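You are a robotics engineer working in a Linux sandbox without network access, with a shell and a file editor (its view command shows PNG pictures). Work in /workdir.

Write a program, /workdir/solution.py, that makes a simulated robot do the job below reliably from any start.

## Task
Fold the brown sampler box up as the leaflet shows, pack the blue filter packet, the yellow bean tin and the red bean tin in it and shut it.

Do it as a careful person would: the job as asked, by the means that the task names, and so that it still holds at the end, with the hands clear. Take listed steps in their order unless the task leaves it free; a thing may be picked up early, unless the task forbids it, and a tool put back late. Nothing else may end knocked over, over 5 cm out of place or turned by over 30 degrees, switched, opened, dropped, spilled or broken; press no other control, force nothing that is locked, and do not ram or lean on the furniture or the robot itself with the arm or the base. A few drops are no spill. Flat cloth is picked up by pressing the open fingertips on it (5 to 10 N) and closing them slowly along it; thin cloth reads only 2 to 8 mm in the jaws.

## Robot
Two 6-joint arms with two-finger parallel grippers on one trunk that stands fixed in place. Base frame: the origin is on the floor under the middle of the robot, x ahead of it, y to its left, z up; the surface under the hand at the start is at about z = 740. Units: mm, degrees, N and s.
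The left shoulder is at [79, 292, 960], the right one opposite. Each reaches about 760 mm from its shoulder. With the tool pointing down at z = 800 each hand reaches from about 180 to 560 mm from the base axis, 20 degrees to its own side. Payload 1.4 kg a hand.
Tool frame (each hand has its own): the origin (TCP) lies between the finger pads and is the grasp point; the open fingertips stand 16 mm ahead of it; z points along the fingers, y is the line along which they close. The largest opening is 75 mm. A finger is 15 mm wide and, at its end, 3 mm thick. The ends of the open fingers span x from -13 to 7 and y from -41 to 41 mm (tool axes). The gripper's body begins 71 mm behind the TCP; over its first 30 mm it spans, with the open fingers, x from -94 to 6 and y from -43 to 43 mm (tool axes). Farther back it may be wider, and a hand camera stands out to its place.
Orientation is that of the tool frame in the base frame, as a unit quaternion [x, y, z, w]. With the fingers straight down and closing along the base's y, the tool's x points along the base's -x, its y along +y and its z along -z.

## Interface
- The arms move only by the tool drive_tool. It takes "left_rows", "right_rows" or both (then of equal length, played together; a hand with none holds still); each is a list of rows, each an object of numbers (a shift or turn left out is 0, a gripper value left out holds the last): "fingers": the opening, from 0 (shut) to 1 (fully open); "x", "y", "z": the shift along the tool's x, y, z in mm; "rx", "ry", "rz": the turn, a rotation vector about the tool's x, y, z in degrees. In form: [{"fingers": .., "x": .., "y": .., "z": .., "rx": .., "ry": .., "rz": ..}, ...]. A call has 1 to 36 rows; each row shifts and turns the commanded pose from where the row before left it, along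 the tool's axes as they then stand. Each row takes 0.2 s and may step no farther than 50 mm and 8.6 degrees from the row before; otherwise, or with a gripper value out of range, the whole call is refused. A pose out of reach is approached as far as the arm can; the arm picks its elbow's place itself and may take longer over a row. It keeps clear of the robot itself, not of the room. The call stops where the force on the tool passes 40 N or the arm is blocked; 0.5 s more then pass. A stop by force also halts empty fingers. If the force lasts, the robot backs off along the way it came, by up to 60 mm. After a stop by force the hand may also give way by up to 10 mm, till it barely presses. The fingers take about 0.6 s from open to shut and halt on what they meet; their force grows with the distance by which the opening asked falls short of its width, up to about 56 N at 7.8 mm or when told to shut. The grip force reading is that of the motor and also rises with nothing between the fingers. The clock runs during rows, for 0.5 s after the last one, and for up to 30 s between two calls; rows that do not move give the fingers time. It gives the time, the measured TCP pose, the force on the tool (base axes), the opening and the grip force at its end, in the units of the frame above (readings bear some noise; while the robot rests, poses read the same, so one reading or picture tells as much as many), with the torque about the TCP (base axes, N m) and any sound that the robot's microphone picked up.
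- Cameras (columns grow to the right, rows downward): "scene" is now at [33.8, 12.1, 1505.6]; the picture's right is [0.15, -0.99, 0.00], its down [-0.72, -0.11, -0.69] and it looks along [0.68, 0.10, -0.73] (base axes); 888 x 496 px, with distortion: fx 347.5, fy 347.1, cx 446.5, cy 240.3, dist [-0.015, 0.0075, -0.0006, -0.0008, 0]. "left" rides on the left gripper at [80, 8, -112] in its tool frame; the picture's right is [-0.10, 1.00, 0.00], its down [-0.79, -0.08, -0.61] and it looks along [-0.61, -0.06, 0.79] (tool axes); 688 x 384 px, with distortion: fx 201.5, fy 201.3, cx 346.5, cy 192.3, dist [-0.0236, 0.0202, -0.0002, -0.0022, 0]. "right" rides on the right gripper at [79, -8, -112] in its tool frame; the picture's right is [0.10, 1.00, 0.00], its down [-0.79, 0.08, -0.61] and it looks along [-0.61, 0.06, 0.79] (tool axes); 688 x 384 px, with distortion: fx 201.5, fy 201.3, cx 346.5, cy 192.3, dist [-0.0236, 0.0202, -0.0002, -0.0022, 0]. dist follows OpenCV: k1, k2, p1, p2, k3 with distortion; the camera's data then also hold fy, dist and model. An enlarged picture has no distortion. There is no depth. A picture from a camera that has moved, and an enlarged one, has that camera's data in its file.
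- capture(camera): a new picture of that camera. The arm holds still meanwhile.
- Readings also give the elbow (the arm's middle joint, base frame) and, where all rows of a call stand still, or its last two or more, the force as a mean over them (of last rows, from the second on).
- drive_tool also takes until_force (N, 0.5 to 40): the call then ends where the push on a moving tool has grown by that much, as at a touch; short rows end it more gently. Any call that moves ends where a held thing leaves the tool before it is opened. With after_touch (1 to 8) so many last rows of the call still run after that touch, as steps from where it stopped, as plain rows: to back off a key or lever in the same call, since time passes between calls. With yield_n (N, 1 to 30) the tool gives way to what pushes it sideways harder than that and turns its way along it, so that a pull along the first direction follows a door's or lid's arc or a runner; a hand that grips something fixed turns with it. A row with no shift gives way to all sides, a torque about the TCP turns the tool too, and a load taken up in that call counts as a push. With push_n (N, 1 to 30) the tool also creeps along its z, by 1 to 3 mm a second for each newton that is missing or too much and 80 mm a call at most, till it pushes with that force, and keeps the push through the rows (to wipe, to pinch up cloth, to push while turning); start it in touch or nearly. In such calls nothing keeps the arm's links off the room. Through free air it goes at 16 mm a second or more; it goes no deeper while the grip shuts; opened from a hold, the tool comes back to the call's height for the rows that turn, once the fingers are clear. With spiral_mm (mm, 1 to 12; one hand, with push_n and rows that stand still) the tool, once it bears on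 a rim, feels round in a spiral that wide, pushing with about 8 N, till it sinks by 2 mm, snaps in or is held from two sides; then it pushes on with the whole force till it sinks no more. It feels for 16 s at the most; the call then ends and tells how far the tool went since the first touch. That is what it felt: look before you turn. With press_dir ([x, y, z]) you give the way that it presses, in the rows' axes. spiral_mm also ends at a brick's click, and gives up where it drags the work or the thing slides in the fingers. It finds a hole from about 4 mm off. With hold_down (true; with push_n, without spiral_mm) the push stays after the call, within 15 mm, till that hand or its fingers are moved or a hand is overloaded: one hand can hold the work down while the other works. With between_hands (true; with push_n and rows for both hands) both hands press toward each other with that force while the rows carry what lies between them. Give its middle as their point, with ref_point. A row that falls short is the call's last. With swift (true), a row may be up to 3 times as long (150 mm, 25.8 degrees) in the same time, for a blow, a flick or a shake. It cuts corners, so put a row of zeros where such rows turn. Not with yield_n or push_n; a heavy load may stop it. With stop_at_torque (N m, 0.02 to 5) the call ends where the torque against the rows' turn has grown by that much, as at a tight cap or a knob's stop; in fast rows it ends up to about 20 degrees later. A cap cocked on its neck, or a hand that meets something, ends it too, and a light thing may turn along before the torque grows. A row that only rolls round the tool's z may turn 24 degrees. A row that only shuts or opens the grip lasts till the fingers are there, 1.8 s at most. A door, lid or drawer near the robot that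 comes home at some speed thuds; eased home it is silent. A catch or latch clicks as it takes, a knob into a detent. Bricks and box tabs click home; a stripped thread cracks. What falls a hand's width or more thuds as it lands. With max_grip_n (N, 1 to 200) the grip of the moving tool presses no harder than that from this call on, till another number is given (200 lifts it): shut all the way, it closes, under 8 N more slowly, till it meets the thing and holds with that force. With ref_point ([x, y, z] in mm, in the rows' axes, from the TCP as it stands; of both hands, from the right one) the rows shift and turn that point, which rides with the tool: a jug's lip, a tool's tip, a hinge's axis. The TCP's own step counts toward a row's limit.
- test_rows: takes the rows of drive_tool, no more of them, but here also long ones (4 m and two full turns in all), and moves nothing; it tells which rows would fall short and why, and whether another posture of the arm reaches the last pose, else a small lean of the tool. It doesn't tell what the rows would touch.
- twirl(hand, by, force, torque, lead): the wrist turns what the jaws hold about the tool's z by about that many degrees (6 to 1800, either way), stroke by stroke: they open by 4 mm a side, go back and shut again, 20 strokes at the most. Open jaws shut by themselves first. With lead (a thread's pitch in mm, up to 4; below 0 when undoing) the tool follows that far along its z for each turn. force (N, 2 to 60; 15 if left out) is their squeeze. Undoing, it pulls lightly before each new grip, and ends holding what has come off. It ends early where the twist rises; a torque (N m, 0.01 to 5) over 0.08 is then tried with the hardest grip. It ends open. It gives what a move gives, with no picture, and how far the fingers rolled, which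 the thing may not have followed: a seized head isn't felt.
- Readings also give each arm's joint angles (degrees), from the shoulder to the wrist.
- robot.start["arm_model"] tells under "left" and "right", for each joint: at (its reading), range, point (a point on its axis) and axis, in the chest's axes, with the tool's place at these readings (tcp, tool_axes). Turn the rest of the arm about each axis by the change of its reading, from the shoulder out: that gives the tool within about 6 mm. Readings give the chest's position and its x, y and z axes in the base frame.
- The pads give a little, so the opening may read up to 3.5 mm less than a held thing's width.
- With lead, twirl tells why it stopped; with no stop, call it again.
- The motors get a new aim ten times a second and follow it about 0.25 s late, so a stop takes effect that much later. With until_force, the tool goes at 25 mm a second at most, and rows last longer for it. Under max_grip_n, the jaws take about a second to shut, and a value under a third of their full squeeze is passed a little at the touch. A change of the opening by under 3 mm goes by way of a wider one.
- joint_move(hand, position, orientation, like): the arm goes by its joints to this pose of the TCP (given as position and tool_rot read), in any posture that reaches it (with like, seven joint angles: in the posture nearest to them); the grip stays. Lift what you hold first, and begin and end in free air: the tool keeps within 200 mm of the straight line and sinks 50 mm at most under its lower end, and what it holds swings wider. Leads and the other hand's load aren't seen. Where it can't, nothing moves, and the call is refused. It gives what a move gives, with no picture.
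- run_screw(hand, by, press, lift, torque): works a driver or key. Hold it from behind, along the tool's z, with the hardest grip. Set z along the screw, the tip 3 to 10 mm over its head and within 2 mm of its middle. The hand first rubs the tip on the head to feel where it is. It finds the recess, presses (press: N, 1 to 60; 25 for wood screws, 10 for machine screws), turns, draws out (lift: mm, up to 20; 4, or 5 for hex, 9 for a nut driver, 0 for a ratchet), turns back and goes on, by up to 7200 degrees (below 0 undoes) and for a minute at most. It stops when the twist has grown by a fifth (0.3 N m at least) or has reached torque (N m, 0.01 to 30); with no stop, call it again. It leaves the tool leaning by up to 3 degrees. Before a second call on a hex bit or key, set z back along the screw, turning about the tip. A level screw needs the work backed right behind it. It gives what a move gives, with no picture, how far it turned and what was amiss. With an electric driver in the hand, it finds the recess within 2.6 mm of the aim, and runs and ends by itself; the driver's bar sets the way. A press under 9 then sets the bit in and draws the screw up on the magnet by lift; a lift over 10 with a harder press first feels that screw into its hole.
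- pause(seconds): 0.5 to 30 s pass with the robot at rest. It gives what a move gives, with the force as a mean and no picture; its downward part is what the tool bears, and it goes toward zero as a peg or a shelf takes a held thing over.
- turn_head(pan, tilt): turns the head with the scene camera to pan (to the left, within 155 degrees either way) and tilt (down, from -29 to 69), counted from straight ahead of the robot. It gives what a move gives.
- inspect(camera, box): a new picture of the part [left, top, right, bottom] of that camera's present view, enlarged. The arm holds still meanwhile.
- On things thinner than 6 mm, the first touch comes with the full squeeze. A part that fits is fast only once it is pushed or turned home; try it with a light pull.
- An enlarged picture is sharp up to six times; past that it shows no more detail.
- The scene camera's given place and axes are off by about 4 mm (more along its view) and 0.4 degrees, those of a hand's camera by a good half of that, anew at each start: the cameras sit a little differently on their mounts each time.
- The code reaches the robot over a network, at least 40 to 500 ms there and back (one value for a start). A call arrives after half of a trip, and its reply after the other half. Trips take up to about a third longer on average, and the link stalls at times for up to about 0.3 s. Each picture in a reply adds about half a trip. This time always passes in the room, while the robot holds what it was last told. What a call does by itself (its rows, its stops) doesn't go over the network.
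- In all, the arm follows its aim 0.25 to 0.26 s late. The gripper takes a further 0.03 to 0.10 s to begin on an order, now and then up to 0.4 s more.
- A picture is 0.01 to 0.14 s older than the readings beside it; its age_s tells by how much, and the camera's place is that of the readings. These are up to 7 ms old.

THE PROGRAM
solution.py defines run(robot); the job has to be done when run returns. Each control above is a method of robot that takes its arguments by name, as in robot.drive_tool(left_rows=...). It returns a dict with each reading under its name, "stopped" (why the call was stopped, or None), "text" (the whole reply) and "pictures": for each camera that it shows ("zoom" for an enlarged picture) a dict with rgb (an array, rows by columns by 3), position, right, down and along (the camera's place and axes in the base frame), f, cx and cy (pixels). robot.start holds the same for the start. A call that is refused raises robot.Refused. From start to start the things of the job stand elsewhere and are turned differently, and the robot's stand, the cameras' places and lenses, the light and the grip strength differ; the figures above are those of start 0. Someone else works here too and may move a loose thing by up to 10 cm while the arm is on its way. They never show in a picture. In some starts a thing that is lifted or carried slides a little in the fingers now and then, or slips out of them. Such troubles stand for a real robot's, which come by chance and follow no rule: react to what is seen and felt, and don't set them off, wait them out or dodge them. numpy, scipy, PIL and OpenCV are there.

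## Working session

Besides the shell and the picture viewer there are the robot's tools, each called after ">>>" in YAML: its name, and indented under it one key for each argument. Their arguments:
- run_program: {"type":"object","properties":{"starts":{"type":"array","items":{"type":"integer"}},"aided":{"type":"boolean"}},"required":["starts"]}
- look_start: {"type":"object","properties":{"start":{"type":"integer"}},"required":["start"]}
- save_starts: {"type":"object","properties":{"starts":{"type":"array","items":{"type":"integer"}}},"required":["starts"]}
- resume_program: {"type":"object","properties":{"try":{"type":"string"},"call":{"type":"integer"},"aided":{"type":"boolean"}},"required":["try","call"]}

Start 0 reads:
t: 0.0
left_position: [362.0, 160.4, 951.8]
left_tool_rot: [0.002, 1.0, 0.002, 0.003]
left_ft_force: [-0.7, 0.3, -0.3]
left_torque: [0.02, -0.01, 0.01]
left_grip_width: 74.8
left_grip_force: 0.1
left_joint angles: [22.1, 22.3, 0.0, 84.1, 73.3, 90.3, 21.9]
left_elbow: [170.2, 255.1, 1204.4]
right_position: [319.1, -99.8, 951.9]
right_tool_rot: [-0.003, 1.0, 0.002, 0.002]
right_ft_force: [-0.1, 0.6, -0.1]
right_torque: [0.01, -0.01, 0.0]
right_grip_width: 75.0
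right_grip_force: 0.0
right_joint angles: [33.4, 20.0, 0.0, 87.3, 72.4, 89.9, 33.2]
right_elbow: [152.5, -237.8, 1208.2]
chest position: [-0.0, -0.0, 960.1]
chest axes: [[1.0, 0.0, 0.0], [0.0, 1.0, 0.0], [0.0, 0.0, 1.0]]
head pan, tilt: [8.6, 46.7]
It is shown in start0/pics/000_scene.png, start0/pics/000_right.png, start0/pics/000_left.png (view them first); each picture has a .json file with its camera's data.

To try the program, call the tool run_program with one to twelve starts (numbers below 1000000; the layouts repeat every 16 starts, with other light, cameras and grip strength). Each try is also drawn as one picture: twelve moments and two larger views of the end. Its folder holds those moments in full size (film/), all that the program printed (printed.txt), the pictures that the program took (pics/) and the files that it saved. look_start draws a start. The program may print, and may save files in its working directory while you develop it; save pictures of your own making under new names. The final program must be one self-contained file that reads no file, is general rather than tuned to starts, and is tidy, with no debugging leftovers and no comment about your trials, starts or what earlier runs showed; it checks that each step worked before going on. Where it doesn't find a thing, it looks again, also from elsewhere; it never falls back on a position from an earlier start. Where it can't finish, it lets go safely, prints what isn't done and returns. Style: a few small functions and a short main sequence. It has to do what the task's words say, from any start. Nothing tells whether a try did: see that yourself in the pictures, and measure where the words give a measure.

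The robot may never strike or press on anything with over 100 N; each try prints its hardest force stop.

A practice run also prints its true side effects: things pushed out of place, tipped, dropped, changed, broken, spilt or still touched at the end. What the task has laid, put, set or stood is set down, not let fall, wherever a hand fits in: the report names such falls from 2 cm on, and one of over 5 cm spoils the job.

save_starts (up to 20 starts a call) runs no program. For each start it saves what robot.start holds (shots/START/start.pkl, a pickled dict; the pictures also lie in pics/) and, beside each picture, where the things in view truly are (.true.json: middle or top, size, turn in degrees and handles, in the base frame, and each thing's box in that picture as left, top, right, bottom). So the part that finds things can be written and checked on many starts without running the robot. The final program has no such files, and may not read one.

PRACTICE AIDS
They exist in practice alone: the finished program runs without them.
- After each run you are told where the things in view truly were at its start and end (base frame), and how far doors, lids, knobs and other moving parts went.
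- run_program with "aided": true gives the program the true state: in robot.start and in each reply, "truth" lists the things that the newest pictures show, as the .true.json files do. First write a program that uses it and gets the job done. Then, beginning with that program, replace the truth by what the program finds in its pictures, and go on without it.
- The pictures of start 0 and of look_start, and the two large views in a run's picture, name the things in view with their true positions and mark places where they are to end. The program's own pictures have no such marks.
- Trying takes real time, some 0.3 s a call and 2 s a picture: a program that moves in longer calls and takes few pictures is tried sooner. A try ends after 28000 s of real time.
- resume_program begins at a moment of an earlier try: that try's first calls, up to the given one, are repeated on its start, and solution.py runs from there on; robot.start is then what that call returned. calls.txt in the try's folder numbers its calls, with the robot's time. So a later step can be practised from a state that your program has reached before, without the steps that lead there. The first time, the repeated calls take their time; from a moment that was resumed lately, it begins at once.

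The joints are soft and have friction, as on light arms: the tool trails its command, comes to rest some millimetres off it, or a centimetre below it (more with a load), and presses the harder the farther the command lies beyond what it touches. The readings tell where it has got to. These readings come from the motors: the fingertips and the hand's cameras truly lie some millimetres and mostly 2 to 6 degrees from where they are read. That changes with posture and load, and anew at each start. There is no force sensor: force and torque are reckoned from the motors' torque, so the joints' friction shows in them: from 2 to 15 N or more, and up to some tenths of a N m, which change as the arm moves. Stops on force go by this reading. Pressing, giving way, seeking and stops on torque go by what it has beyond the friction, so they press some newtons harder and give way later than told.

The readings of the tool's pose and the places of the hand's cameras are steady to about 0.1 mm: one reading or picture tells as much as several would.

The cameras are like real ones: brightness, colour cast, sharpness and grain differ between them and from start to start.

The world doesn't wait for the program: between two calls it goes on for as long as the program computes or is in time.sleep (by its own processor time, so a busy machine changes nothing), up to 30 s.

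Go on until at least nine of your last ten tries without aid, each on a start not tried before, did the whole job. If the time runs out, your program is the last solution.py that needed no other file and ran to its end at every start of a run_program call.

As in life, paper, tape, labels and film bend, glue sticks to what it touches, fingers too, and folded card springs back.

```bash
cd /workdir; ls -laR . | head -50; cat start0/pics/*.json; nproc; free -g; python3 -c "import cv2, scipy, numpy; print(cv2.__version__, scipy.__version__, numpy.__version__)"; pip list 2>/dev/null
```

```text
.:
total 16
drwxr-xr-x  4 agent agent 4096 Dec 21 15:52 .
drwxr-xr-x 22 root  root  4096 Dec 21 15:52 ..
drwxr-xr-x  2 agent agent 4096 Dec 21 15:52 pics
drwxr-xr-x  3 agent agent 4096 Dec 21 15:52 start0

./pics:
total 8
drwxr-xr-x 2 agent agent 4096 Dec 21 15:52 .
drwxr-xr-x 4 agent agent 4096 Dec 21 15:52 ..

./start0:
total 12
drwxr-xr-x 3 agent agent 4096 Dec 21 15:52 .
drwxr-xr-x 4 agent agent 4096 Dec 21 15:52 ..
drwxr-xr-x 2 agent agent 4096 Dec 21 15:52 pics

./start0/pics:
total 1224
drwxr-xr-x 2 agent agent   4096 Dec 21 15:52 .
drwxr-xr-x 3 agent agent   4096 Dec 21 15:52 ..
-rw-r--r-- 1 agent agent    277 Jan  1  1970 000_left.json
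-rw-r--r-- 1 agent agent 341991 Jan  1  1970 000_left.png
-rw-r--r-- 1 agent agent    275 Jan  1  1970 000_right.json
-rw-r--r-- 1 agent agent 337872 Jan  1  1970 000_right.png
-rw-r--r-- 1 agent agent    272 Jan  1  1970 000_scene.json
-rw-r--r-- 1 agent agent 545327 Jan  1  1970 000_scene.png
{"position": [281.9, 169.0, 1064.8], "right": [0.1015, 0.9948, 0.0053], "down": [0.7841, -0.0833, 0.6151], "along": [0.6123, -0.0583, -0.7885], "f": 201.5, "cx": 346.5, "cy": 192.3, "fy": 201.3, "dist": [-0.0236, 0.0202, -0.0002, -0.0022, 0], "model": "radial", "age_s": 0.116}{"position": [239.0, -108.2, 1064.8], "right": [-0.1022, 0.9947, 0.006], "down": [0.7854, 0.077, 0.6142], "along": [0.6106, 0.0675, -0.7891], "f": 201.5, "cx": 346.5, "cy": 192.3, "fy": 201.3, "dist": [-0.0236, 0.0202, -0.0002, -0.0022, 0], "model": "radial", "age_s": 0.098}{"position": [33.8, 12.1, 1505.6], "right": [0.1497, -0.9887, 0.0], "down": [-0.7202, -0.109, -0.6852], "along": [0.6775, 0.1025, -0.7284], "f": 347.5, "cx": 446.5, "cy": 240.3, "fy": 347.1, "dist": [-0.015, 0.0075, -0.0006, -0.0008, 0], "model": "radial", "age_s": 0.112}2
               total        used        free      shared  buff/cache   available
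Mem:               3           0           3           0           0           3
Swap:              0           0           0
4.12.0 1.16.1 2.3.5
```

View /workdir/start0/pics/000_scene.png

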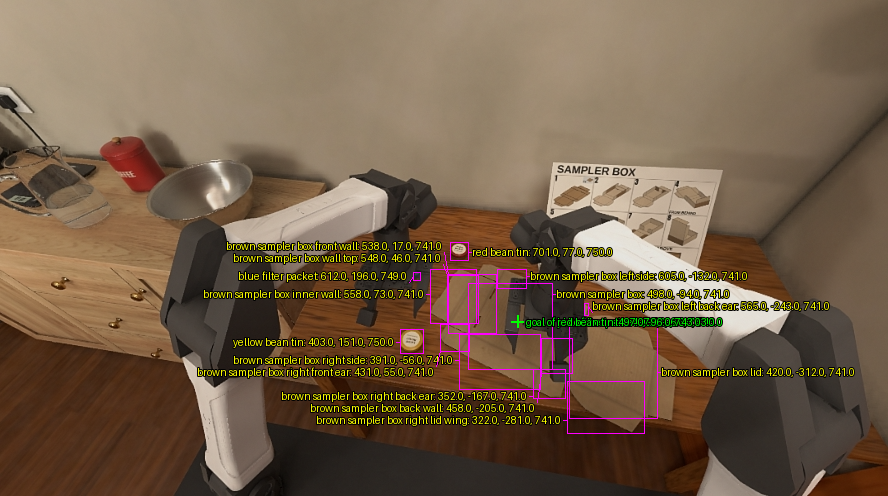

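View /workdir/start0/pics/000_right.png

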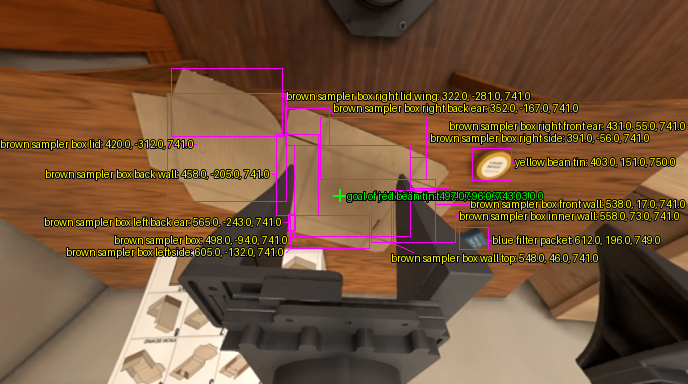

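View /workdir/start0/pics/000_left.png

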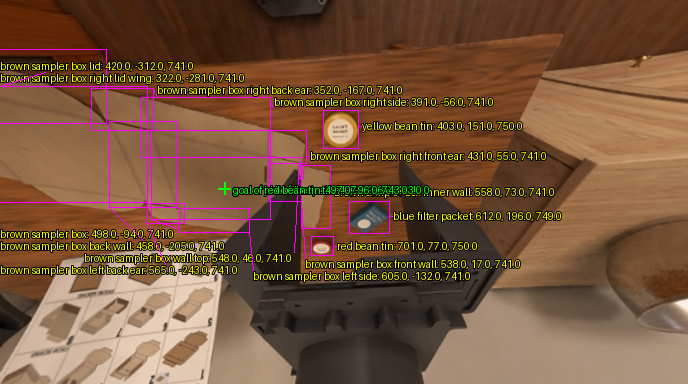

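>>> save_starts:
  starts: [0,1,2,3,4,5,6,7,8,9,10,11,12,13,14,15]

```text
shots/0: start.pkl, pics/000_scene.true.json, pics/000_right.true.json, pics/000_left.true.json
shots/1: start.pkl, pics/000_scene.true.json, pics/000_right.true.json, pics/000_left.true.json
shots/2: start.pkl, pics/000_scene.true.json, pics/000_right.true.json, pics/000_left.true.json
shots/3: start.pkl, pics/000_scene.true.json, pics/000_right.true.json, pics/000_left.true.json
shots/4: start.pkl, pics/000_scene.true.json, pics/000_right.true.json, pics/000_left.true.json
shots/5: start.pkl, pics/000_scene.true.json, pics/000_right.true.json, pics/000_left.true.json
shots/6: start.pkl, pics/000_scene.true.json, pics/000_right.true.json, pics/000_left.true.json
start 7: the simulator could not run this start; take another
shots/8: start.pkl, pics/000_scene.true.json, pics/000_right.true.json, pics/000_left.true.json
shots/9: start.pkl, pics/000_scene.true.json, pics/000_right.true.json, pics/000_left.true.json
shots/10: start.pkl, pics/000_scene.true.json, pics/000_right.true.json, pics/000_left.true.json
shots/11: start.pkl, pics/000_scene.true.json, pics/000_right.true.json, pics/000_left.true.json
shots/12: start.pkl, pics/000_scene.true.json, pics/000_right.true.json, pics/000_left.true.json
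shots/13: start.pkl, pics/000_scene.true.json, pics/000_right.true.json, pics/000_left.true.json
shots/14: start.pkl, pics/000_scene.true.json, pics/000_right.true.json, pics/000_left.true.json
shots/15: start.pkl, pics/000_scene.true.json, pics/000_right.true.json, pics/000_left.true.json
```

```bash
cd /workdir; ls -R shots/0; cat shots/0/pics/000_scene.true.json; echo; python3 -c "
import pickle,pprint
d=pickle.load(open('shots/0/start.pkl','rb'))
for k,v in d.items():
    if k=='pictures':
        for c,p in v.items(): print(c,{a:(b if a!='rgb' else b.shape) for a,b in p.items()})
    else: print(k, ':', v)
"
```

```text
shots/0:
pics
start.pkl

shots/0/pics:
000_left.json
000_left.png
000_left.true.json
000_right.json
000_right.png
000_right.true.json
000_scene.json
000_scene.png
000_scene.true.json
{"time_s": 0.0, "things": [{"name": "brown sampler box", "centre": [498.0, -94.0, 741.0], "size": [173.0, 183.0, 3.0], "yaw": 160.0, "tilt": 0, "foot_top_z": [740.0, 743.0], "box": [468, 283, 552, 369]}, {"name": "blue filter packet", "centre": [612.0, 196.0, 749.0], "size": [52.0, 72.0, 18.0], "yaw": -138.0, "tilt": 0, "foot_top_z": [740.0, 758.0], "box": [413, 272, 420, 280]}, {"name": "brown sampler box inside", "top": [497.0, -96.0, 743.0], "size": [146.0, 146.0], "yaw": 160.0}, {"name": "yellow bean tin", "centre": [403.0, 151.0, 750.0], "size": [54.0, 54.0, 20.0], "yaw": 87.0, "tilt": 0, "foot_top_z": [740.0, 760.0], "box": [400, 329, 423, 353]}, {"name": "red bean tin", "centre": [701.0, 77.0, 750.0], "size": [54.0, 54.0, 20.0], "yaw": -99.0, "tilt": 0, "foot_top_z": [740.0, 760.0], "box": [450, 242, 468, 260]}, {"name": "brown sampler box right back ear", "centre": [352.0, -167.0, 741.0], "handles": [[349.0, -189.0, 741.0]], "moves": "turns", "axis": [-0.94, 0.34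, 0.0], "pivot": [361.0, -139.0, 741.0], "now": 0.0, "shut_open": [90.0, 0.0], "box": [533, 369, 565, 398]}, {"name": "brown sampler box right side", "centre": [391.0, -56.0, 741.0], "moves": "turns", "axis": [0.34, 0.94, 0.0], "pivot": [417.0, -65.0, 741.0], "now": 0.0, "shut_open": [90.0, 0.0], "box": [459, 334, 540, 389]}, {"name": "brown sampler box right front ear", "centre": [431.0, 55.0, 741.0], "handles": [[443.0, 75.0, 741.0]], "moves": "turns", "axis": [0.94, -0.34, 0.0], "pivot": [421.0, 27.0, 741.0], "now": -0.0, "shut_open": [90.0, 0.0], "box": [440, 324, 469, 351]}, {"name": "brown sampler box back wall", "centre": [458.0, -205.0, 741.0], "moves": "turns", "axis": [-0.94, 0.34, 0.0], "pivot": [467.0, -180.0, 741.0], "now": -0.0, "shut_open": [90.0, 0.0], "box": [541, 338, 572, 373]}, {"name": "brown sampler box right lid wing", "centre": [322.0, -281.0, 741.0], "handles": [[303.0, -287.0, 741.0]], "moves": "turns", "axis": [0.34, 0.94, 0.0], "pivot": [343.0, -284.0, 741.0], "now": 0.0, "shut_open": [90.0, 0.0], "box": [567, 381, 644, 433]}, {"name": "brown sampler box inner wall", "centre": [558.0, 73.0, 741.0], "handles": [[564.0, 90.0, 741.0]], "moves": "turns", "axis": [0.94, -0.34, 0.0], "pivot": [549.0, 49.0, 741.0], "now": -0.0, "shut_open": [90.0, 0.0], "box": [430, 269, 476, 323]}, {"name": "brown sampler box wall top", "centre": [548.0, 46.0, 741.0], "moves": "turns", "axis": [0.94, -0.34, 0.0], "pivot": [547.0, 42.0, 741.0], "now": -0.0, "shut_open": [90.0, 0.0], "box": [447, 275, 478, 323]}, {"name": "brown sampler box front wall", "centre": [538.0, 17.0, 741.0], "moves": "turns", "axis": [0.94, -0.34, 0.0], "pivot": [529.0, -8.0, 741.0], "now": -0.0, "shut_open": [90.0, 0.0], "box": [448, 274, 496, 333]}, {"name": "brown sampler box lid", "centre":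 [420.0, -312.0, 741.0], "moves": "turns", "axis": [-0.94, 0.34, 0.0], "pivot": [449.0, -230.0, 741.0], "now": 0.0, "shut_open": [90.0, 0.0], "box": [569, 322, 657, 418]}, {"name": "brown sampler box left back ear", "centre": [565.0, -243.0, 741.0], "handles": [[547.0, -260.0, 741.0]], "moves": "turns", "axis": [-0.94, 0.34, 0.0], "pivot": [576.0, -215.0, 741.0], "now": 0.0, "shut_open": [90.0, 0.0], "box": [584, 303, 588, 315]}, {"name": "brown sampler box left side", "centre": [605.0, -132.0, 741.0], "moves": "turns", "axis": [-0.34, -0.94, 0.0], "pivot": [580.0, -123.0, 741.0], "now": 0.0, "shut_open": [90.0, 0.0], "box": [497, 269, 526, 288]}]}
stopped : None
text : t: 0.0
left_position: [362.0, 160.4, 951.8]
left_tool_rot: [0.002, 1.0, 0.002, 0.003]
left_ft_force: [-0.7, 0.3, -0.3]
left_torque: [0.02, -0.01, 0.01]
left_grip_width: 74.8
left_grip_force: 0.1
left_joint angles: [22.1, 22.3, 0.0, 84.1, 73.3, 90.3, 21.9]
left_elbow: [170.2, 255.1, 1204.4]
right_position: [319.1, -99.8, 951.9]
right_tool_rot: [-0.003, 1.0, 0.002, 0.002]
right_ft_force: [-0.1, 0.6, -0.1]
right_torque: [0.01, -0.01, 0.0]
right_grip_width: 75.0
right_grip_force: 0.0
right_joint angles: [33.4, 20.0, 0.0, 87.3, 72.4, 89.9, 33.2]
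right_elbow: [152.5, -237.8, 1208.2]
chest position: [-0.0, -0.0, 960.1]
chest axes: [[1.0, 0.0, 0.0], [0.0, 1.0, 0.0], [0.0, 0.0, 1.0]]
head pan, tilt: [8.6, 46.7]
t : 0.0
left_position : [362.0, 160.4, 951.8]
left_tool_rot : [0.002, 1.0, 0.002, 0.003]
left_ft_force : [-0.7, 0.3, -0.3]
left_torque : [0.02, -0.01, 0.01]
left_grip_width : 74.8
left_grip_force : 0.1
left_joint angles : [22.1, 22.3, 0.0, 84.1, 73.3, 90.3, 21.9]
left_elbow : [170.2, 255.1, 1204.4]
right_position : [319.1, -99.8, 951.9]
right_tool_rot : [-0.003, 1.0, 0.002, 0.002]
right_ft_force : [-0.1, 0.6, -0.1]
right_torque : [0.01, -0.01, 0.0]
right_grip_width : 75.0
right_grip_force : 0.0
right_joint angles : [33.4, 20.0, 0.0, 87.3, 72.4, 89.9, 33.2]
right_elbow : [152.5, -237.8, 1208.2]
chest position : [-0.0, -0.0, 960.1]
chest axes : [[1.0, 0.0, 0.0], [0.0, 1.0, 0.0], [0.0, 0.0, 1.0]]
head pan, tilt : [8.6, 46.7]
scene {'position': array([  33.8,   12.1, 1505.6]), 'right': array([ 0.1497, -0.9887,  0.    ]), 'down': array([-0.7202, -0.109 , -0.6852]), 'along': array([ 0.6775,  0.1025, -0.7284]), 'f': 347.5, 'cx': 446.5, 'cy': 240.3, 'fy': 347.1, 'dist': array([-0.015 ,  0.0075, -0.0006, -0.0008,  0.    ]), 'model': 'radial', 'age_s': 0.112, 'rgb': (496, 888, 3)}
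right {'position': array([ 239. , -108.2, 1064.8]), 'right': array([-0.1022,  0.9947,  0.006 ]), 'down': array([0.7854, 0.077 , 0.6142]), 'along': array([ 0.6106,  0.0675, -0.7891]), 'f': 201.5, 'cx': 346.5, 'cy': 192.3, 'fy': 201.3, 'dist': array([-0.0236,  0.0202, -0.0002, -0.0022,  0.    ]), 'model': 'radial', 'age_s': 0.098, 'rgb': (384, 688, 3)}
left {'position': array([ 281.9,  169. , 1064.8]), 'right': array([0.1015, 0.9948, 0.0053]), 'down': array([ 0.7841, -0.0833,  0.6151]), 'along': array([ 0.6123, -0.0583, -0.7885]), 'f': 201.5, 'cx': 346.5, 'cy': 192.3, 'fy': 201.3, 'dist': array([-0.0236,  0.0202, -0.0002, -0.0022,  0.    ]), 'model': 'radial', 'age_s': 0.116, 'rgb': (384, 688, 3)}
arm_model : {'left': {'at': [22.1, 22.32, 0.0, 84.14, 73.32, 90.27, 21.87], 'range': [[-148.0, 173.0], [-88.0, 118.0], [0.0, 0.0], [2.0, 175.0], [-88.0, 88.0], [2.0, 178.0], [-118.0, 118.0]], 'point': [[60.0, 300.0, -40.9], [78.5, 292.5, 0.0], [78.5, 292.5, 0.0], [171.4, 254.7, 244.2], [404.8, 159.9, 232.3], [441.7, 145.0, 158.5], [405.3, 159.9, 123.0]], 'axis': [[0.0, 0.0, -1.0], [0.3763, 0.9265, 0.0], [0.0, 0.0, 0.0], [0.3763, 0.9265, 0.0], [0.3763, 0.9265, 0.0], [0.9265, -0.3763, 0.0039], [-0.0054, -0.0029, 1.0]], 'slides': [False, False, False, False, False, False, False], 'tcp': [362.0, 160.5, -8.2], 'tool_axes': [[-1.0, 0.0041, -0.0054], [0.004, 1.0, 0.003], [0.0054, 0.0029, -1.0]]}, 'right': {'at': [33.44, 20.03, 0.0, 87.3, 72.41, 89.9, 33.16], 'range': [[-148.0, 173.0], [-88.0, 118.0], [0.0, 0.0], [2.0, 175.0], [-88.0, 88.0], [2.0, 178.0], [-118.0, 118.0]], 'point': [[60.0, -300.0, -40.9], [76.7, -289.0, 0.0], [76.7, -289.0, 0.0], [152.1, -239.1, 248.0], [362.2, -100.4, 232.3], [395.5, -78.4, 158.5], [362.6, -100.1, 123.0]], 'axis': [[0.0, 0.0, 1.0], [-0.5511, 0.8344, 0.0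], [0.0, 0.0, 0.0], [-0.5511, 0.8344, 0.0], [-0.5511, 0.8344, 0.0], [-0.8344, -0.5511, -0.0046], [0.0029, 0.0039, -1.0]], 'slides': [False, False, False, False, False, False, False], 'tcp': [319.0, -99.8, -8.1], 'tool_axes': [[-1.0, -0.0049, -0.0029], [-0.0049, 1.0, 0.0039], [0.0029, 0.0039, -1.0]]}}
```

View /workdir/shots/0/pics/000_scene.png

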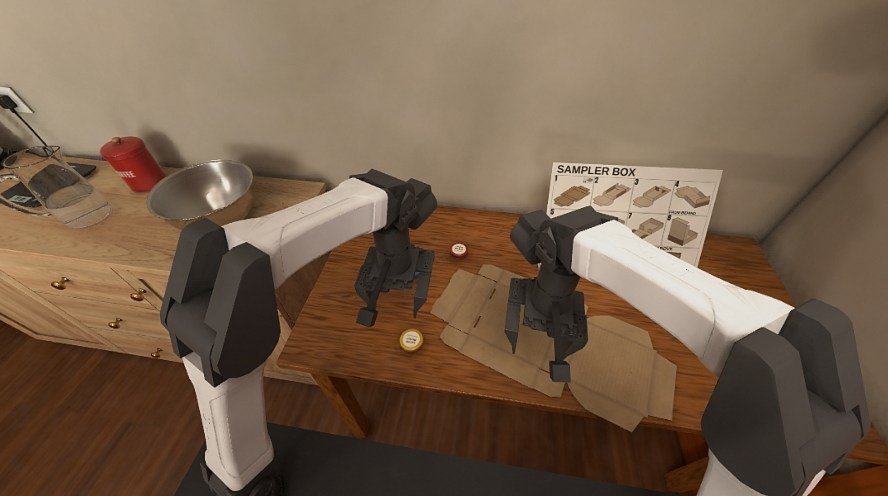

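```bash
cd /workdir; mkdir -p tmp; python3 -c "
import cv2, numpy as np, json
ims=[]
for s in [0,1,2,3,4,5,6,8,9,10,11,12,13,14,15]:
    im=cv2.imread(f'shots/{s}/pics/000_scene.png')[100:496,200:800].copy()
    cv2.putText(im,str(s),(5,25),0,1,(0,255,0),2)
    ims.append(im)
    T={}
    for c in ['scene','left','right']:
        for t in json.load(open(f'shots/{s}/pics/000_{c}.true.json'))['things']: T[t['name']]=t
    print(s,[(k[:10],v.get('centre',v.get('top')),v.get('size'),v.get('yaw')) for k,v in T.items() if 'size' in v])
ims.append(ims[0]*0)
cv2.imwrite('tmp/a.png',np.vstack([np.hstack(ims[i*3:i*3+3]) for i in range(3)]))
cv2.imwrite('tmp/b.png',np.vstack([np.hstack(ims[9+i*3:9+i*3+3]) for i in range(2)]))
"
cat > solution.py <<'EOF'
import numpy as np
def run(robot):
    r = robot.drive_tool(left_rows=[{"y":30,"x":5,"z":-10}]*6, right_rows=[{"y":-40,"x":8,"z":-10}]*6)
    print(r["text"])
    r = robot.capture(camera="scene")
    r = robot.inspect(camera="scene", box=[530,150,740,290])
    r = robot.turn_head(pan=-15, tilt=35)
    print(r["text"])
    r = robot.capture(camera="scene")
    r = robot.turn_head(pan=-10, tilt=58)
    r = robot.capture(camera="scene")
    r = robot.inspect(camera="scene", box=[270,140,620,350])
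    print(r["text"])
EOF
```

```text
0 [('brown samp', [498.0, -94.0, 741.0], [173.0, 183.0, 3.0], 160.0), ('blue filte', [612.0, 196.0, 749.0], [52.0, 72.0, 18.0], -138.0), ('brown samp', [497.0, -96.0, 743.0], [146.0, 146.0], 160.0), ('yellow bea', [403.0, 151.0, 750.0], [54.0, 54.0, 20.0], 87.0), ('red bean t', [701.0, 77.0, 750.0], [54.0, 54.0, 20.0], -99.0)]
1 [('brown samp', [494.0, -131.0, 741.0], [173.0, 183.0, 3.0], 155.0), ('blue filte', [517.0, 203.0, 749.0], [52.0, 72.0, 18.0], -158.0), ('brown samp', [494.0, -133.0, 743.0], [146.0, 146.0], 155.0), ('yellow bea', [377.0, 123.0, 750.0], [54.0, 54.0, 20.0], -130.0), ('red bean t', [712.0, 174.0, 750.0], [54.0, 54.0, 20.0], -141.0)]
2 [('brown samp', [390.0, -216.0, 741.0], [173.0, 183.0, 3.0], -175.0), ('blue filte', [563.0, 48.0, 749.0], [52.0, 72.0, 18.0], -23.0), ('brown samp', [390.0, -217.0, 743.0], [146.0, 146.0], -175.0), ('yellow bea', [298.0, 60.0, 750.0], [54.0, 54.0, 20.0], 102.0), ('red bean t', [442.0, 153.0, 750.0], [54.0, 54.0, 20.0], -61.0)]
3 [('brown samp', [377.0, -251.0, 741.0], [173.0, 183.0, 3.0], 153.0), ('blue filte', [502.0, 27.0, 749.0], [52.0, 72.0, 18.0], 120.0), ('brown samp', [376.0, -253.0, 743.0], [146.0, 146.0], 153.0), ('yellow bea', [403.0, 25.0, 750.0], [54.0, 54.0, 20.0], 164.0), ('red bean t', [424.0, 192.0, 750.0], [54.0, 54.0, 20.0], -166.0), ('leaflet', [674.0, -310.0, 873.0], [420.0, 193.0, 265.0], -94.0)]
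4 [('brown samp', [453.0, -129.0, 741.0], [173.0, 183.0, 3.0], -171.0), ('blue filte', [604.0, 277.0, 749.0], [52.0, 72.0, 18.0], 0.0), ('brown samp', [453.0, -131.0, 743.0], [146.0, 146.0], -171.0), ('yellow bea', [498.0, 206.0, 750.0], [54.0, 54.0, 20.0], 37.0), ('red bean t', [607.0, 127.0, 750.0], [54.0, 54.0, 20.0], -106.0)]
5 [('brown samp', [375.0, -151.0, 741.0], [173.0, 183.0, 3.0], 173.0), ('blue filte', [500.0, 128.0, 749.0], [52.0, 72.0, 18.0], -45.0), ('brown samp', [374.0, -153.0, 743.0], [146.0, 146.0], 173.0), ('yellow bea', [361.0, 109.0, 750.0], [54.0, 54.0, 20.0], 153.0), ('red bean t', [603.0, 160.0, 750.0], [54.0, 54.0, 20.0], -102.0)]
6 [('brown samp', [429.0, -128.0, 741.0], [173.0, 183.0, 3.0], 177.0), ('blue filte', [647.0, -15.0, 749.0], [52.0, 72.0, 18.0], -3.0), ('brown samp', [429.0, -130.0, 743.0], [146.0, 146.0], 177.0), ('yellow bea', [262.0, 92.0, 750.0], [54.0, 54.0, 20.0], 103.0), ('red bean t', [657.0, 79.0, 750.0], [54.0, 54.0, 20.0], -140.0)]
8 [('brown samp', [452.0, -92.0, 741.0], [173.0, 183.0, 3.0], 142.0), ('blue filte', [680.0, 117.0, 749.0], [52.0, 72.0, 18.0], 70.0), ('brown samp', [451.0, -94.0, 743.0], [146.0, 146.0], 142.0), ('yellow bea', [563.0, 219.0, 750.0], [54.0, 54.0, 20.0], -133.0), ('red bean t', [432.0, 173.0, 750.0], [54.0, 54.0, 20.0], 125.0)]
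9 [('brown samp', [370.0, -31.0, 741.0], [173.0, 183.0, 3.0], 152.0), ('blue filte', [227.0, 332.0, 749.0], [52.0, 72.0, 18.0], -118.0), ('brown samp', [369.0, -33.0, 743.0], [146.0, 146.0], 152.0), ('yellow bea', [529.0, 209.0, 750.0], [54.0, 54.0, 20.0], -116.0), ('red bean t', [225.0, 161.0, 750.0], [54.0, 54.0, 20.0], 45.0)]
10 [('brown samp', [314.0, -264.0, 741.0], [173.0, 183.0, 3.0], 156.0), ('blue filte', [545.0, 106.0, 749.0], [52.0, 72.0, 18.0], -144.0), ('brown samp', [313.0, -265.0, 743.0], [146.0, 146.0], 156.0), ('yellow bea', [235.0, 114.0, 750.0], [54.0, 54.0, 20.0], 67.0), ('red bean t', [478.0, -42.0, 750.0], [54.0, 54.0, 20.0], 164.0)]
11 [('brown samp', [508.0, 17.0, 741.0], [173.0, 183.0, 3.0], 168.0), ('blue filte', [741.0, 184.0, 749.0], [52.0, 72.0, 18.0], 130.0), ('brown samp', [508.0, 16.0, 743.0], [146.0, 146.0], 168.0), ('yellow bea', [483.0, 330.0, 750.0], [54.0, 54.0, 20.0], -110.0), ('red bean t', [691.0, 287.0, 750.0], [54.0, 54.0, 20.0], -110.0)]
12 [('brown samp', [425.0, -200.0, 741.0], [173.0, 183.0, 3.0], -176.0), ('blue filte', [542.0, 58.0, 749.0], [52.0, 72.0, 18.0], -2.0), ('brown samp', [426.0, -201.0, 743.0], [146.0, 146.0], -176.0), ('yellow bea', [374.0, 129.0, 750.0], [54.0, 54.0, 20.0], 44.0), ('red bean t', [466.0, 146.0, 750.0], [54.0, 54.0, 20.0], 13.0)]
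13 [('brown samp', [422.0, -241.0, 741.0], [173.0, 183.0, 3.0], 164.0), ('blue filte', [451.0, 220.0, 749.0], [52.0, 72.0, 18.0], 8.0), ('brown samp', [422.0, -243.0, 743.0], [146.0, 146.0], 164.0), ('yellow bea', [463.0, 128.0, 750.0], [54.0, 54.0, 20.0], -31.0), ('red bean t', [625.0, 106.0, 750.0], [54.0, 54.0, 20.0], 63.0)]
14 [('brown samp', [427.0, -142.0, 741.0], [173.0, 183.0, 3.0], -171.0), ('blue filte', [635.0, 81.0, 749.0], [52.0, 72.0, 18.0], 16.0), ('brown samp', [428.0, -144.0, 743.0], [146.0, 146.0], -171.0), ('yellow bea', [466.0, 166.0, 750.0], [54.0, 54.0, 20.0], -119.0), ('red bean t', [603.0, 188.0, 750.0], [54.0, 54.0, 20.0], -15.0)]
15 [('brown samp', [455.0, -279.0, 741.0], [173.0, 183.0, 3.0], 162.0), ('blue filte', [589.0, 167.0, 749.0], [52.0, 72.0, 18.0], -114.0), ('brown samp', [455.0, -280.0, 743.0], [146.0, 146.0], 162.0), ('yellow bea', [455.0, 151.0, 750.0], [54.0, 54.0, 20.0], -142.0), ('red bean t', [444.0, 31.0, 750.0], [54.0, 54.0, 20.0], 98.0)]
```

View /workdir/tmp/a.png

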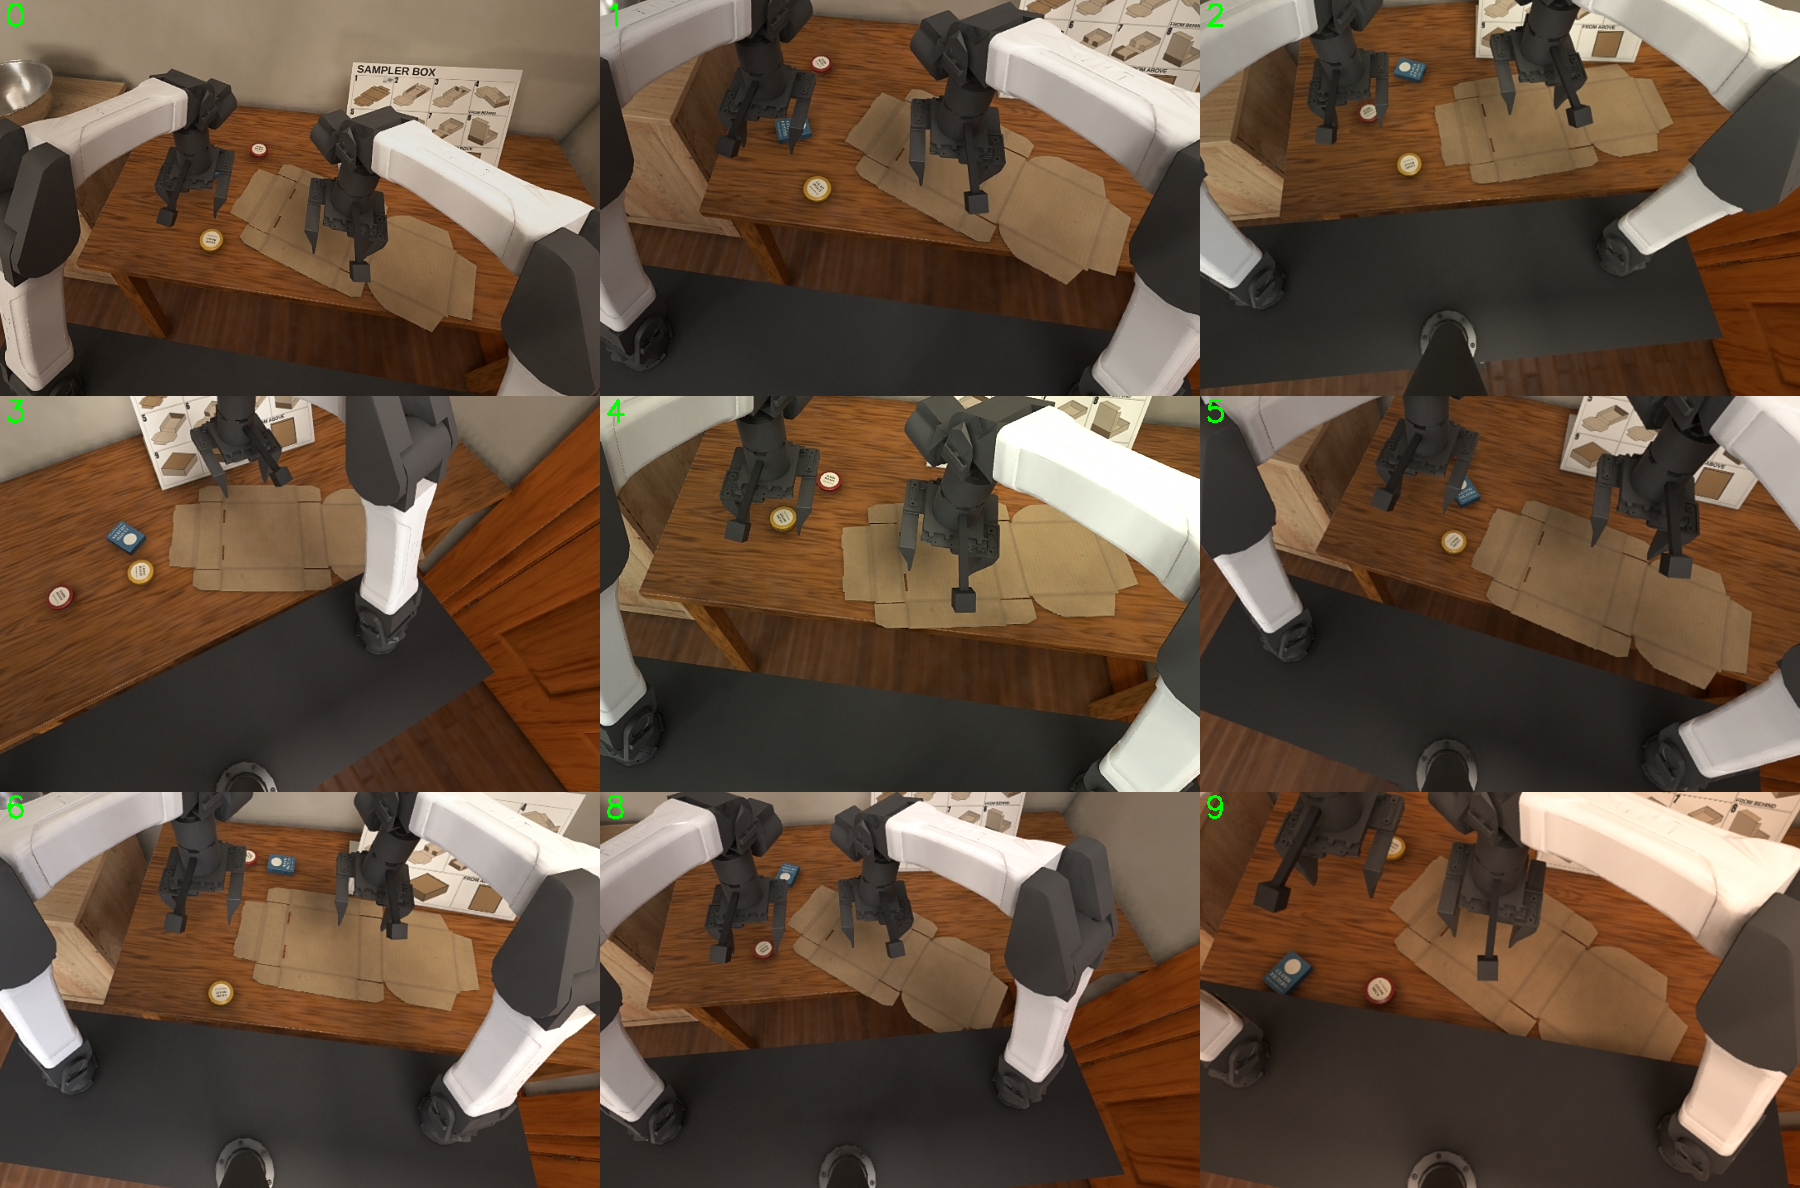

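View /workdir/tmp/b.png

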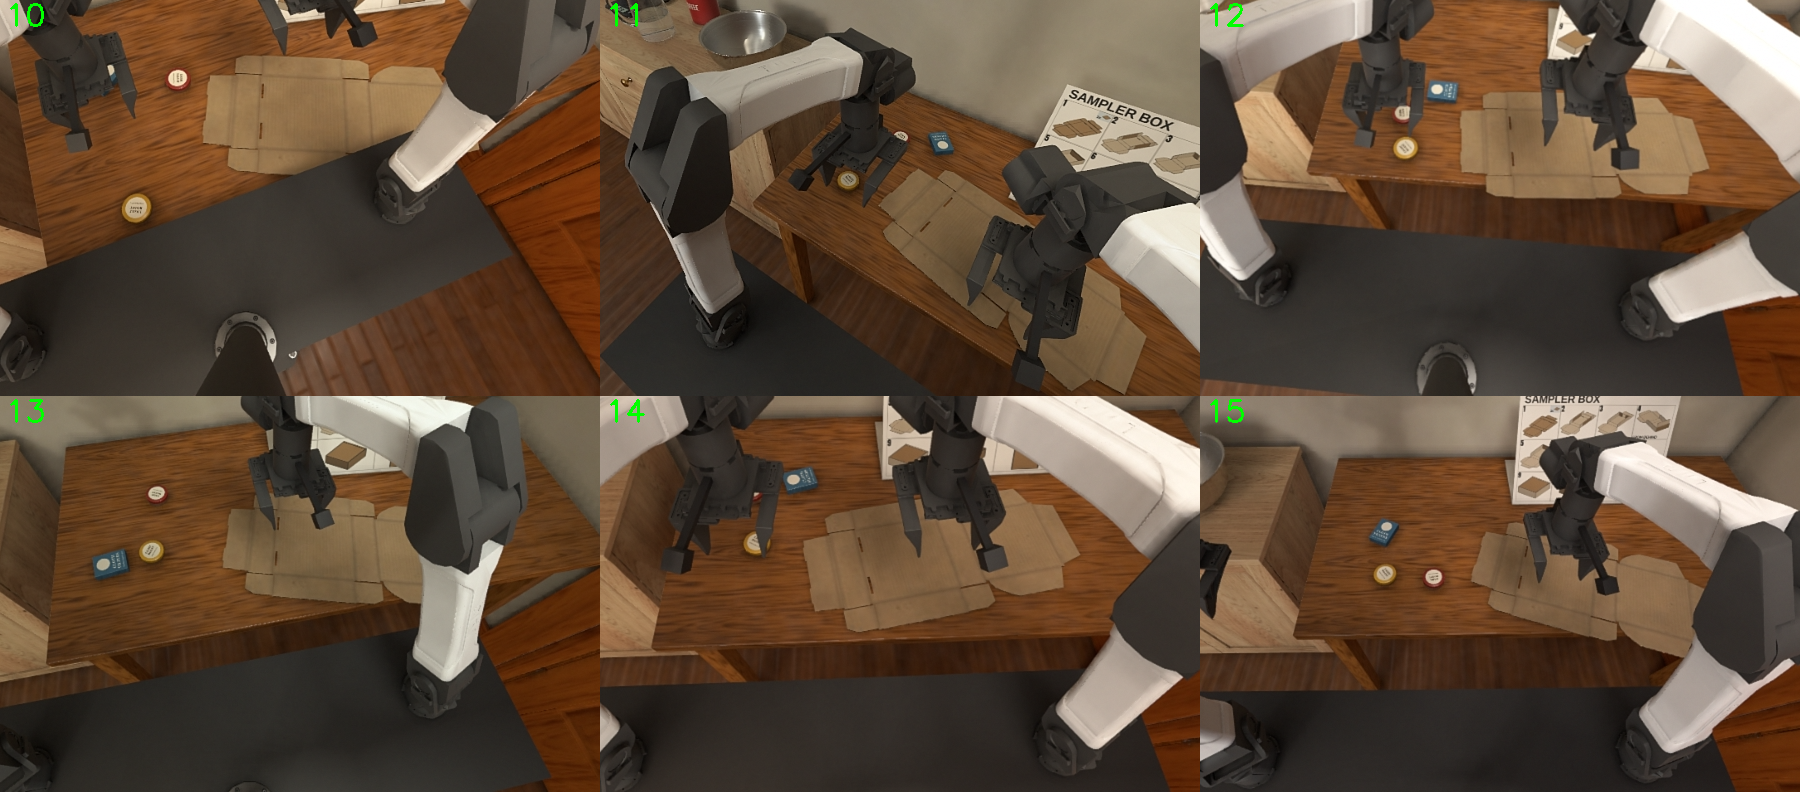

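>>> run_program:
  starts: [0]
  aided: true

```text
start 0: the program ran to its end; ended at 7 s after 8 calls; force stops 0; side effects: none; picture: runs/002_start0/film.png
truly, at the start (base frame, mm): brown sampler box middle [498.0, -94.0, 741.0], turned 160.0 degrees; blue filter packet middle [612.0, 196.0, 749.0], turned -138.0 degrees; brown sampler box inside top [497.0, -96.0, 743.0], turned 160.0 degrees; yellow bean tin middle [403.0, 151.0, 750.0], turned 87.0 degrees; red bean tin middle [701.0, 77.0, 750.0], turned -99.0 degrees; brown sampler box right back ear middle [352.0, -167.0, 741.0], turned to 0.0 degrees (shut 90.0, open 0.0); brown sampler box right side middle [391.0, -56.0, 741.0], turned to 0.0 degrees (shut 90.0, open 0.0); brown sampler box right front ear middle [431.0, 55.0, 741.0], turned to -0.0 degrees (shut 90.0, open 0.0); brown sampler box back wall middle [458.0, -205.0, 741.0], turned to -0.0 degrees (shut 90.0, open 0.0); brown sampler box right lid wing middle [322.0, -281.0, 741.0], turned to 0.0 degrees (shut 90.0, open 0.0); brown sampler box inner wall middle [558.0, 73.0, 741.0], turned to -0.0 degrees (shut 90.0, open 0.0); brown sampler box wall top middle [548.0, 46.0, 741.0], turned to -0.0 degrees (shut 90.0, open 0.0); brown sampler box front wall middle [538.0, 17.0, 741.0], turned to -0.0 degrees (shut 90.0, open 0.0); brown sampler box lid middle [420.0, -312.0, 741.0], turned to 0.0 degrees (shut 90.0, open 0.0); brown sampler box left back ear middle [565.0, -243.0, 741.0], turned to 0.0 degrees (shut 90.0, open 0.0); brown sampler box left side middle [605.0, -132.0, 741.0], turned to 0.0 degrees (shut 90.0, open 0.0)
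truly, at the end (base frame, mm): brown sampler box middle [498.0, -94.0, 741.0], turned 160.0 degrees; blue filter packet middle [612.0, 196.0, 749.0], turned -138.0 degrees; brown sampler box inside top [497.0, -96.0, 743.0], turned 160.0 degrees; yellow bean tin middle [403.0, 151.0, 750.0], turned 87.0 degrees; red bean tin middle [701.0, 77.0, 750.0], turned -99.0 degrees; brown sampler box right lid wing middle [322.0, -281.0, 741.0], turned to 0.0 degrees (shut 90.0, open 0.0); brown sampler box lid flap middle [384.0, -414.0, 741.0], turned to 0.0 degrees (shut 90.0, open 0.0); brown sampler box lid middle [420.0, -312.0, 741.0], turned to 0.0 degrees (shut 90.0, open 0.0); brown sampler box right back ear middle [352.0, -167.0, 741.0], turned to 0.0 degrees (shut 90.0, open 0.0); brown sampler box back wall middle [458.0, -205.0, 741.0], turned to -0.0 degrees (shut 90.0, open 0.0); brown sampler box left lid wing middle [516.0, -350.0, 741.0], turned to 0.0 degrees (shut 90.0, open 0.0); brown sampler box right front ear middle [431.0, 55.0, 741.0], turned to -0.0 degrees (shut 90.0, open 0.0); brown sampler box left back ear middle [565.0, -243.0, 741.0], turned to 0.0 degrees (shut 90.0, open 0.0); brown sampler box right side middle [391.0, -56.0, 741.0], turned to 0.0 degrees (shut 90.0, open 0.0); brown sampler box inner wall middle [558.0, 73.0, 741.0], turned to -0.0 degrees (shut 90.0, open 0.0)
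truly, parts that move: brown sampler box right back ear turns from 90 (shut) to 0 (open) degrees: 0 at the start, 0 to 0 on the way, 0 at the end; brown sampler box right side turns from 90 (shut) to 0 (open) degrees: 0 at the start, 0 to 0 on the way, 0 at the end; brown sampler box right front ear turns from 90 (shut) to 0 (open) degrees: -0 at the start, -0 to -0 on the way, -0 at the end; brown sampler box back wall turns from 90 (shut) to 0 (open) degrees: -0 at the start, -0 to -0 on the way, -0 at the end; brown sampler box right lid wing turns from 90 (shut) to 0 (open) degrees: 0 at the start, 0 to 0 on the way, 0 at the end; brown sampler box inner wall turns from 90 (shut) to 0 (open) degrees: -0 at the start, -0 to -0 on the way, -0 at the end; brown sampler box wall top turns from 90 (shut) to 0 (open) degrees: -0 at the start, -0 to -0 on the way, -0 at the end; brown sampler box front wall turns from 90 (shut) to 0 (open) degrees: -0 at the start, -0 to -0 on the way, -0 at the end
t: 1.9
left_position: [332.4, 341.8, 1011.9]
left_tool_rot: [0.0, 1.0, 0.004, 0.002]
left_ft_force: [-0.4, -0.8, -2.5]
left_torque: [0.02, -0.02, 0.06]
left_grip_width: 74.8
left_grip_force: 0.2
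left_joint angles: [-7.3, 10.5, 0.0, 85.8, 83.4, 90.4, -7.3]
left_elbow: [129.4, 311.5, 1218.3]
right_position: [273.6, -343.9, 1010.8]
right_tool_rot: [-0.001, 1.0, -0.001, 0.001]
right_ft_force: [0.0, 0.2, -2.2]
right_torque: [-0.05, -0.02, -0.02]
right_grip_width: 75.0
right_grip_force: 0.1
right_joint angles: [-9.6, -2.2, 0.0, 99.7, 82.4, 90.1, -9.7]
right_elbow: [69.7, -300.1, 1225.5]
left joints allow a turn about the tool's z of: [110.0, -130.0]
right joints allow a turn about the tool's z of: [140.0, -110.0]
chest position: [-0.0, -0.0, 960.1]
chest axes: [[1.0, 0.0, 0.0], [0.0, 1.0, 0.0], [0.0, 0.0, 1.0]]
head pan, tilt: [8.6, 46.7]
t: 4.3
left_position: [332.6, 342.0, 1012.1]
left_tool_rot: [0.0, 1.0, 0.004, 0.003]
left_ft_force: [-0.5, 0.5, 0.1]
left_torque: [0.05, -0.04, 0.02]
left_grip_width: 74.8
left_grip_force: 0.0
left_joint angles: [-7.3, 10.4, 0.0, 85.8, 83.4, 90.5, -7.3]
left_elbow: [129.4, 311.5, 1218.3]
right_position: [273.7, -344.1, 1010.9]
right_tool_rot: [-0.001, 1.0, -0.001, 0.001]
right_ft_force: [0.6, 0.2, -1.2]
right_torque: [-0.04, 0.0, -0.01]
right_grip_width: 75.0
right_grip_force: 0.0
right_joint angles: [-9.6, -2.2, 0.0, 99.7, 82.3, 90.1, -9.7]
right_elbow: [69.7, -300.1, 1225.5]
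chest position: [-0.0, -0.0, 960.1]
chest axes: [[1.0, 0.0, 0.0], [0.0, 1.0, 0.0], [0.0, 0.0, 1.0]]
head pan, tilt: [-15.0, 35.1]
2.36 times; it has an f, cx and cy of its own
```

```bash
cd /workdir; ls -R runs/002_start0; cat runs/002_start0/calls.txt; cat runs/002_start0/pics/*zoom.json
```

```text
runs/002_start0:
calls.txt
film
film.png
pics
printed.txt
solution.py

runs/002_start0/film:
00_0s.png
01_0s.png
02_2s.png
03_2s.png
04_2s.png
05_5s.png
06_5s.png
07_7s.png
08_7s.png
09_7s.png
10_7s.png
11_7s.png

runs/002_start0/pics:
000_left.json
000_left.png
000_right.json
000_right.png
000_scene.json
000_scene.png
002_scene.json
002_scene.png
003_zoom.json
003_zoom.png
005_scene.json
005_scene.png
007_scene.json
007_scene.png
008_zoom.json
008_zoom.png
1 1.9 s drive_tool
2 2.2 s capture
3 2.6 s inspect
4 4.3 s turn_head
5 4.6 s capture
6 6.3 s turn_head
7 6.6 s capture
8 7.0 s inspect
{"position": [33.8, 12.1, 1505.6], "right": [0.1497, -0.9887, 0.0], "down": [-0.7202, -0.109, -0.6852], "along": [0.6775, 0.1025, -0.7284], "f": 1225.2, "cx": -225.8, "cy": 320.7, "age_s": 0.107}{"position": [22.6, -12.2, 1490.9], "right": [-0.1748, -0.9846, 0.0], "down": [-0.8344, 0.1481, -0.5309], "along": [0.5228, -0.0928, -0.8474], "f": 819.4, "cx": 446.9, "cy": 237.6, "age_s": 0.108}
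```

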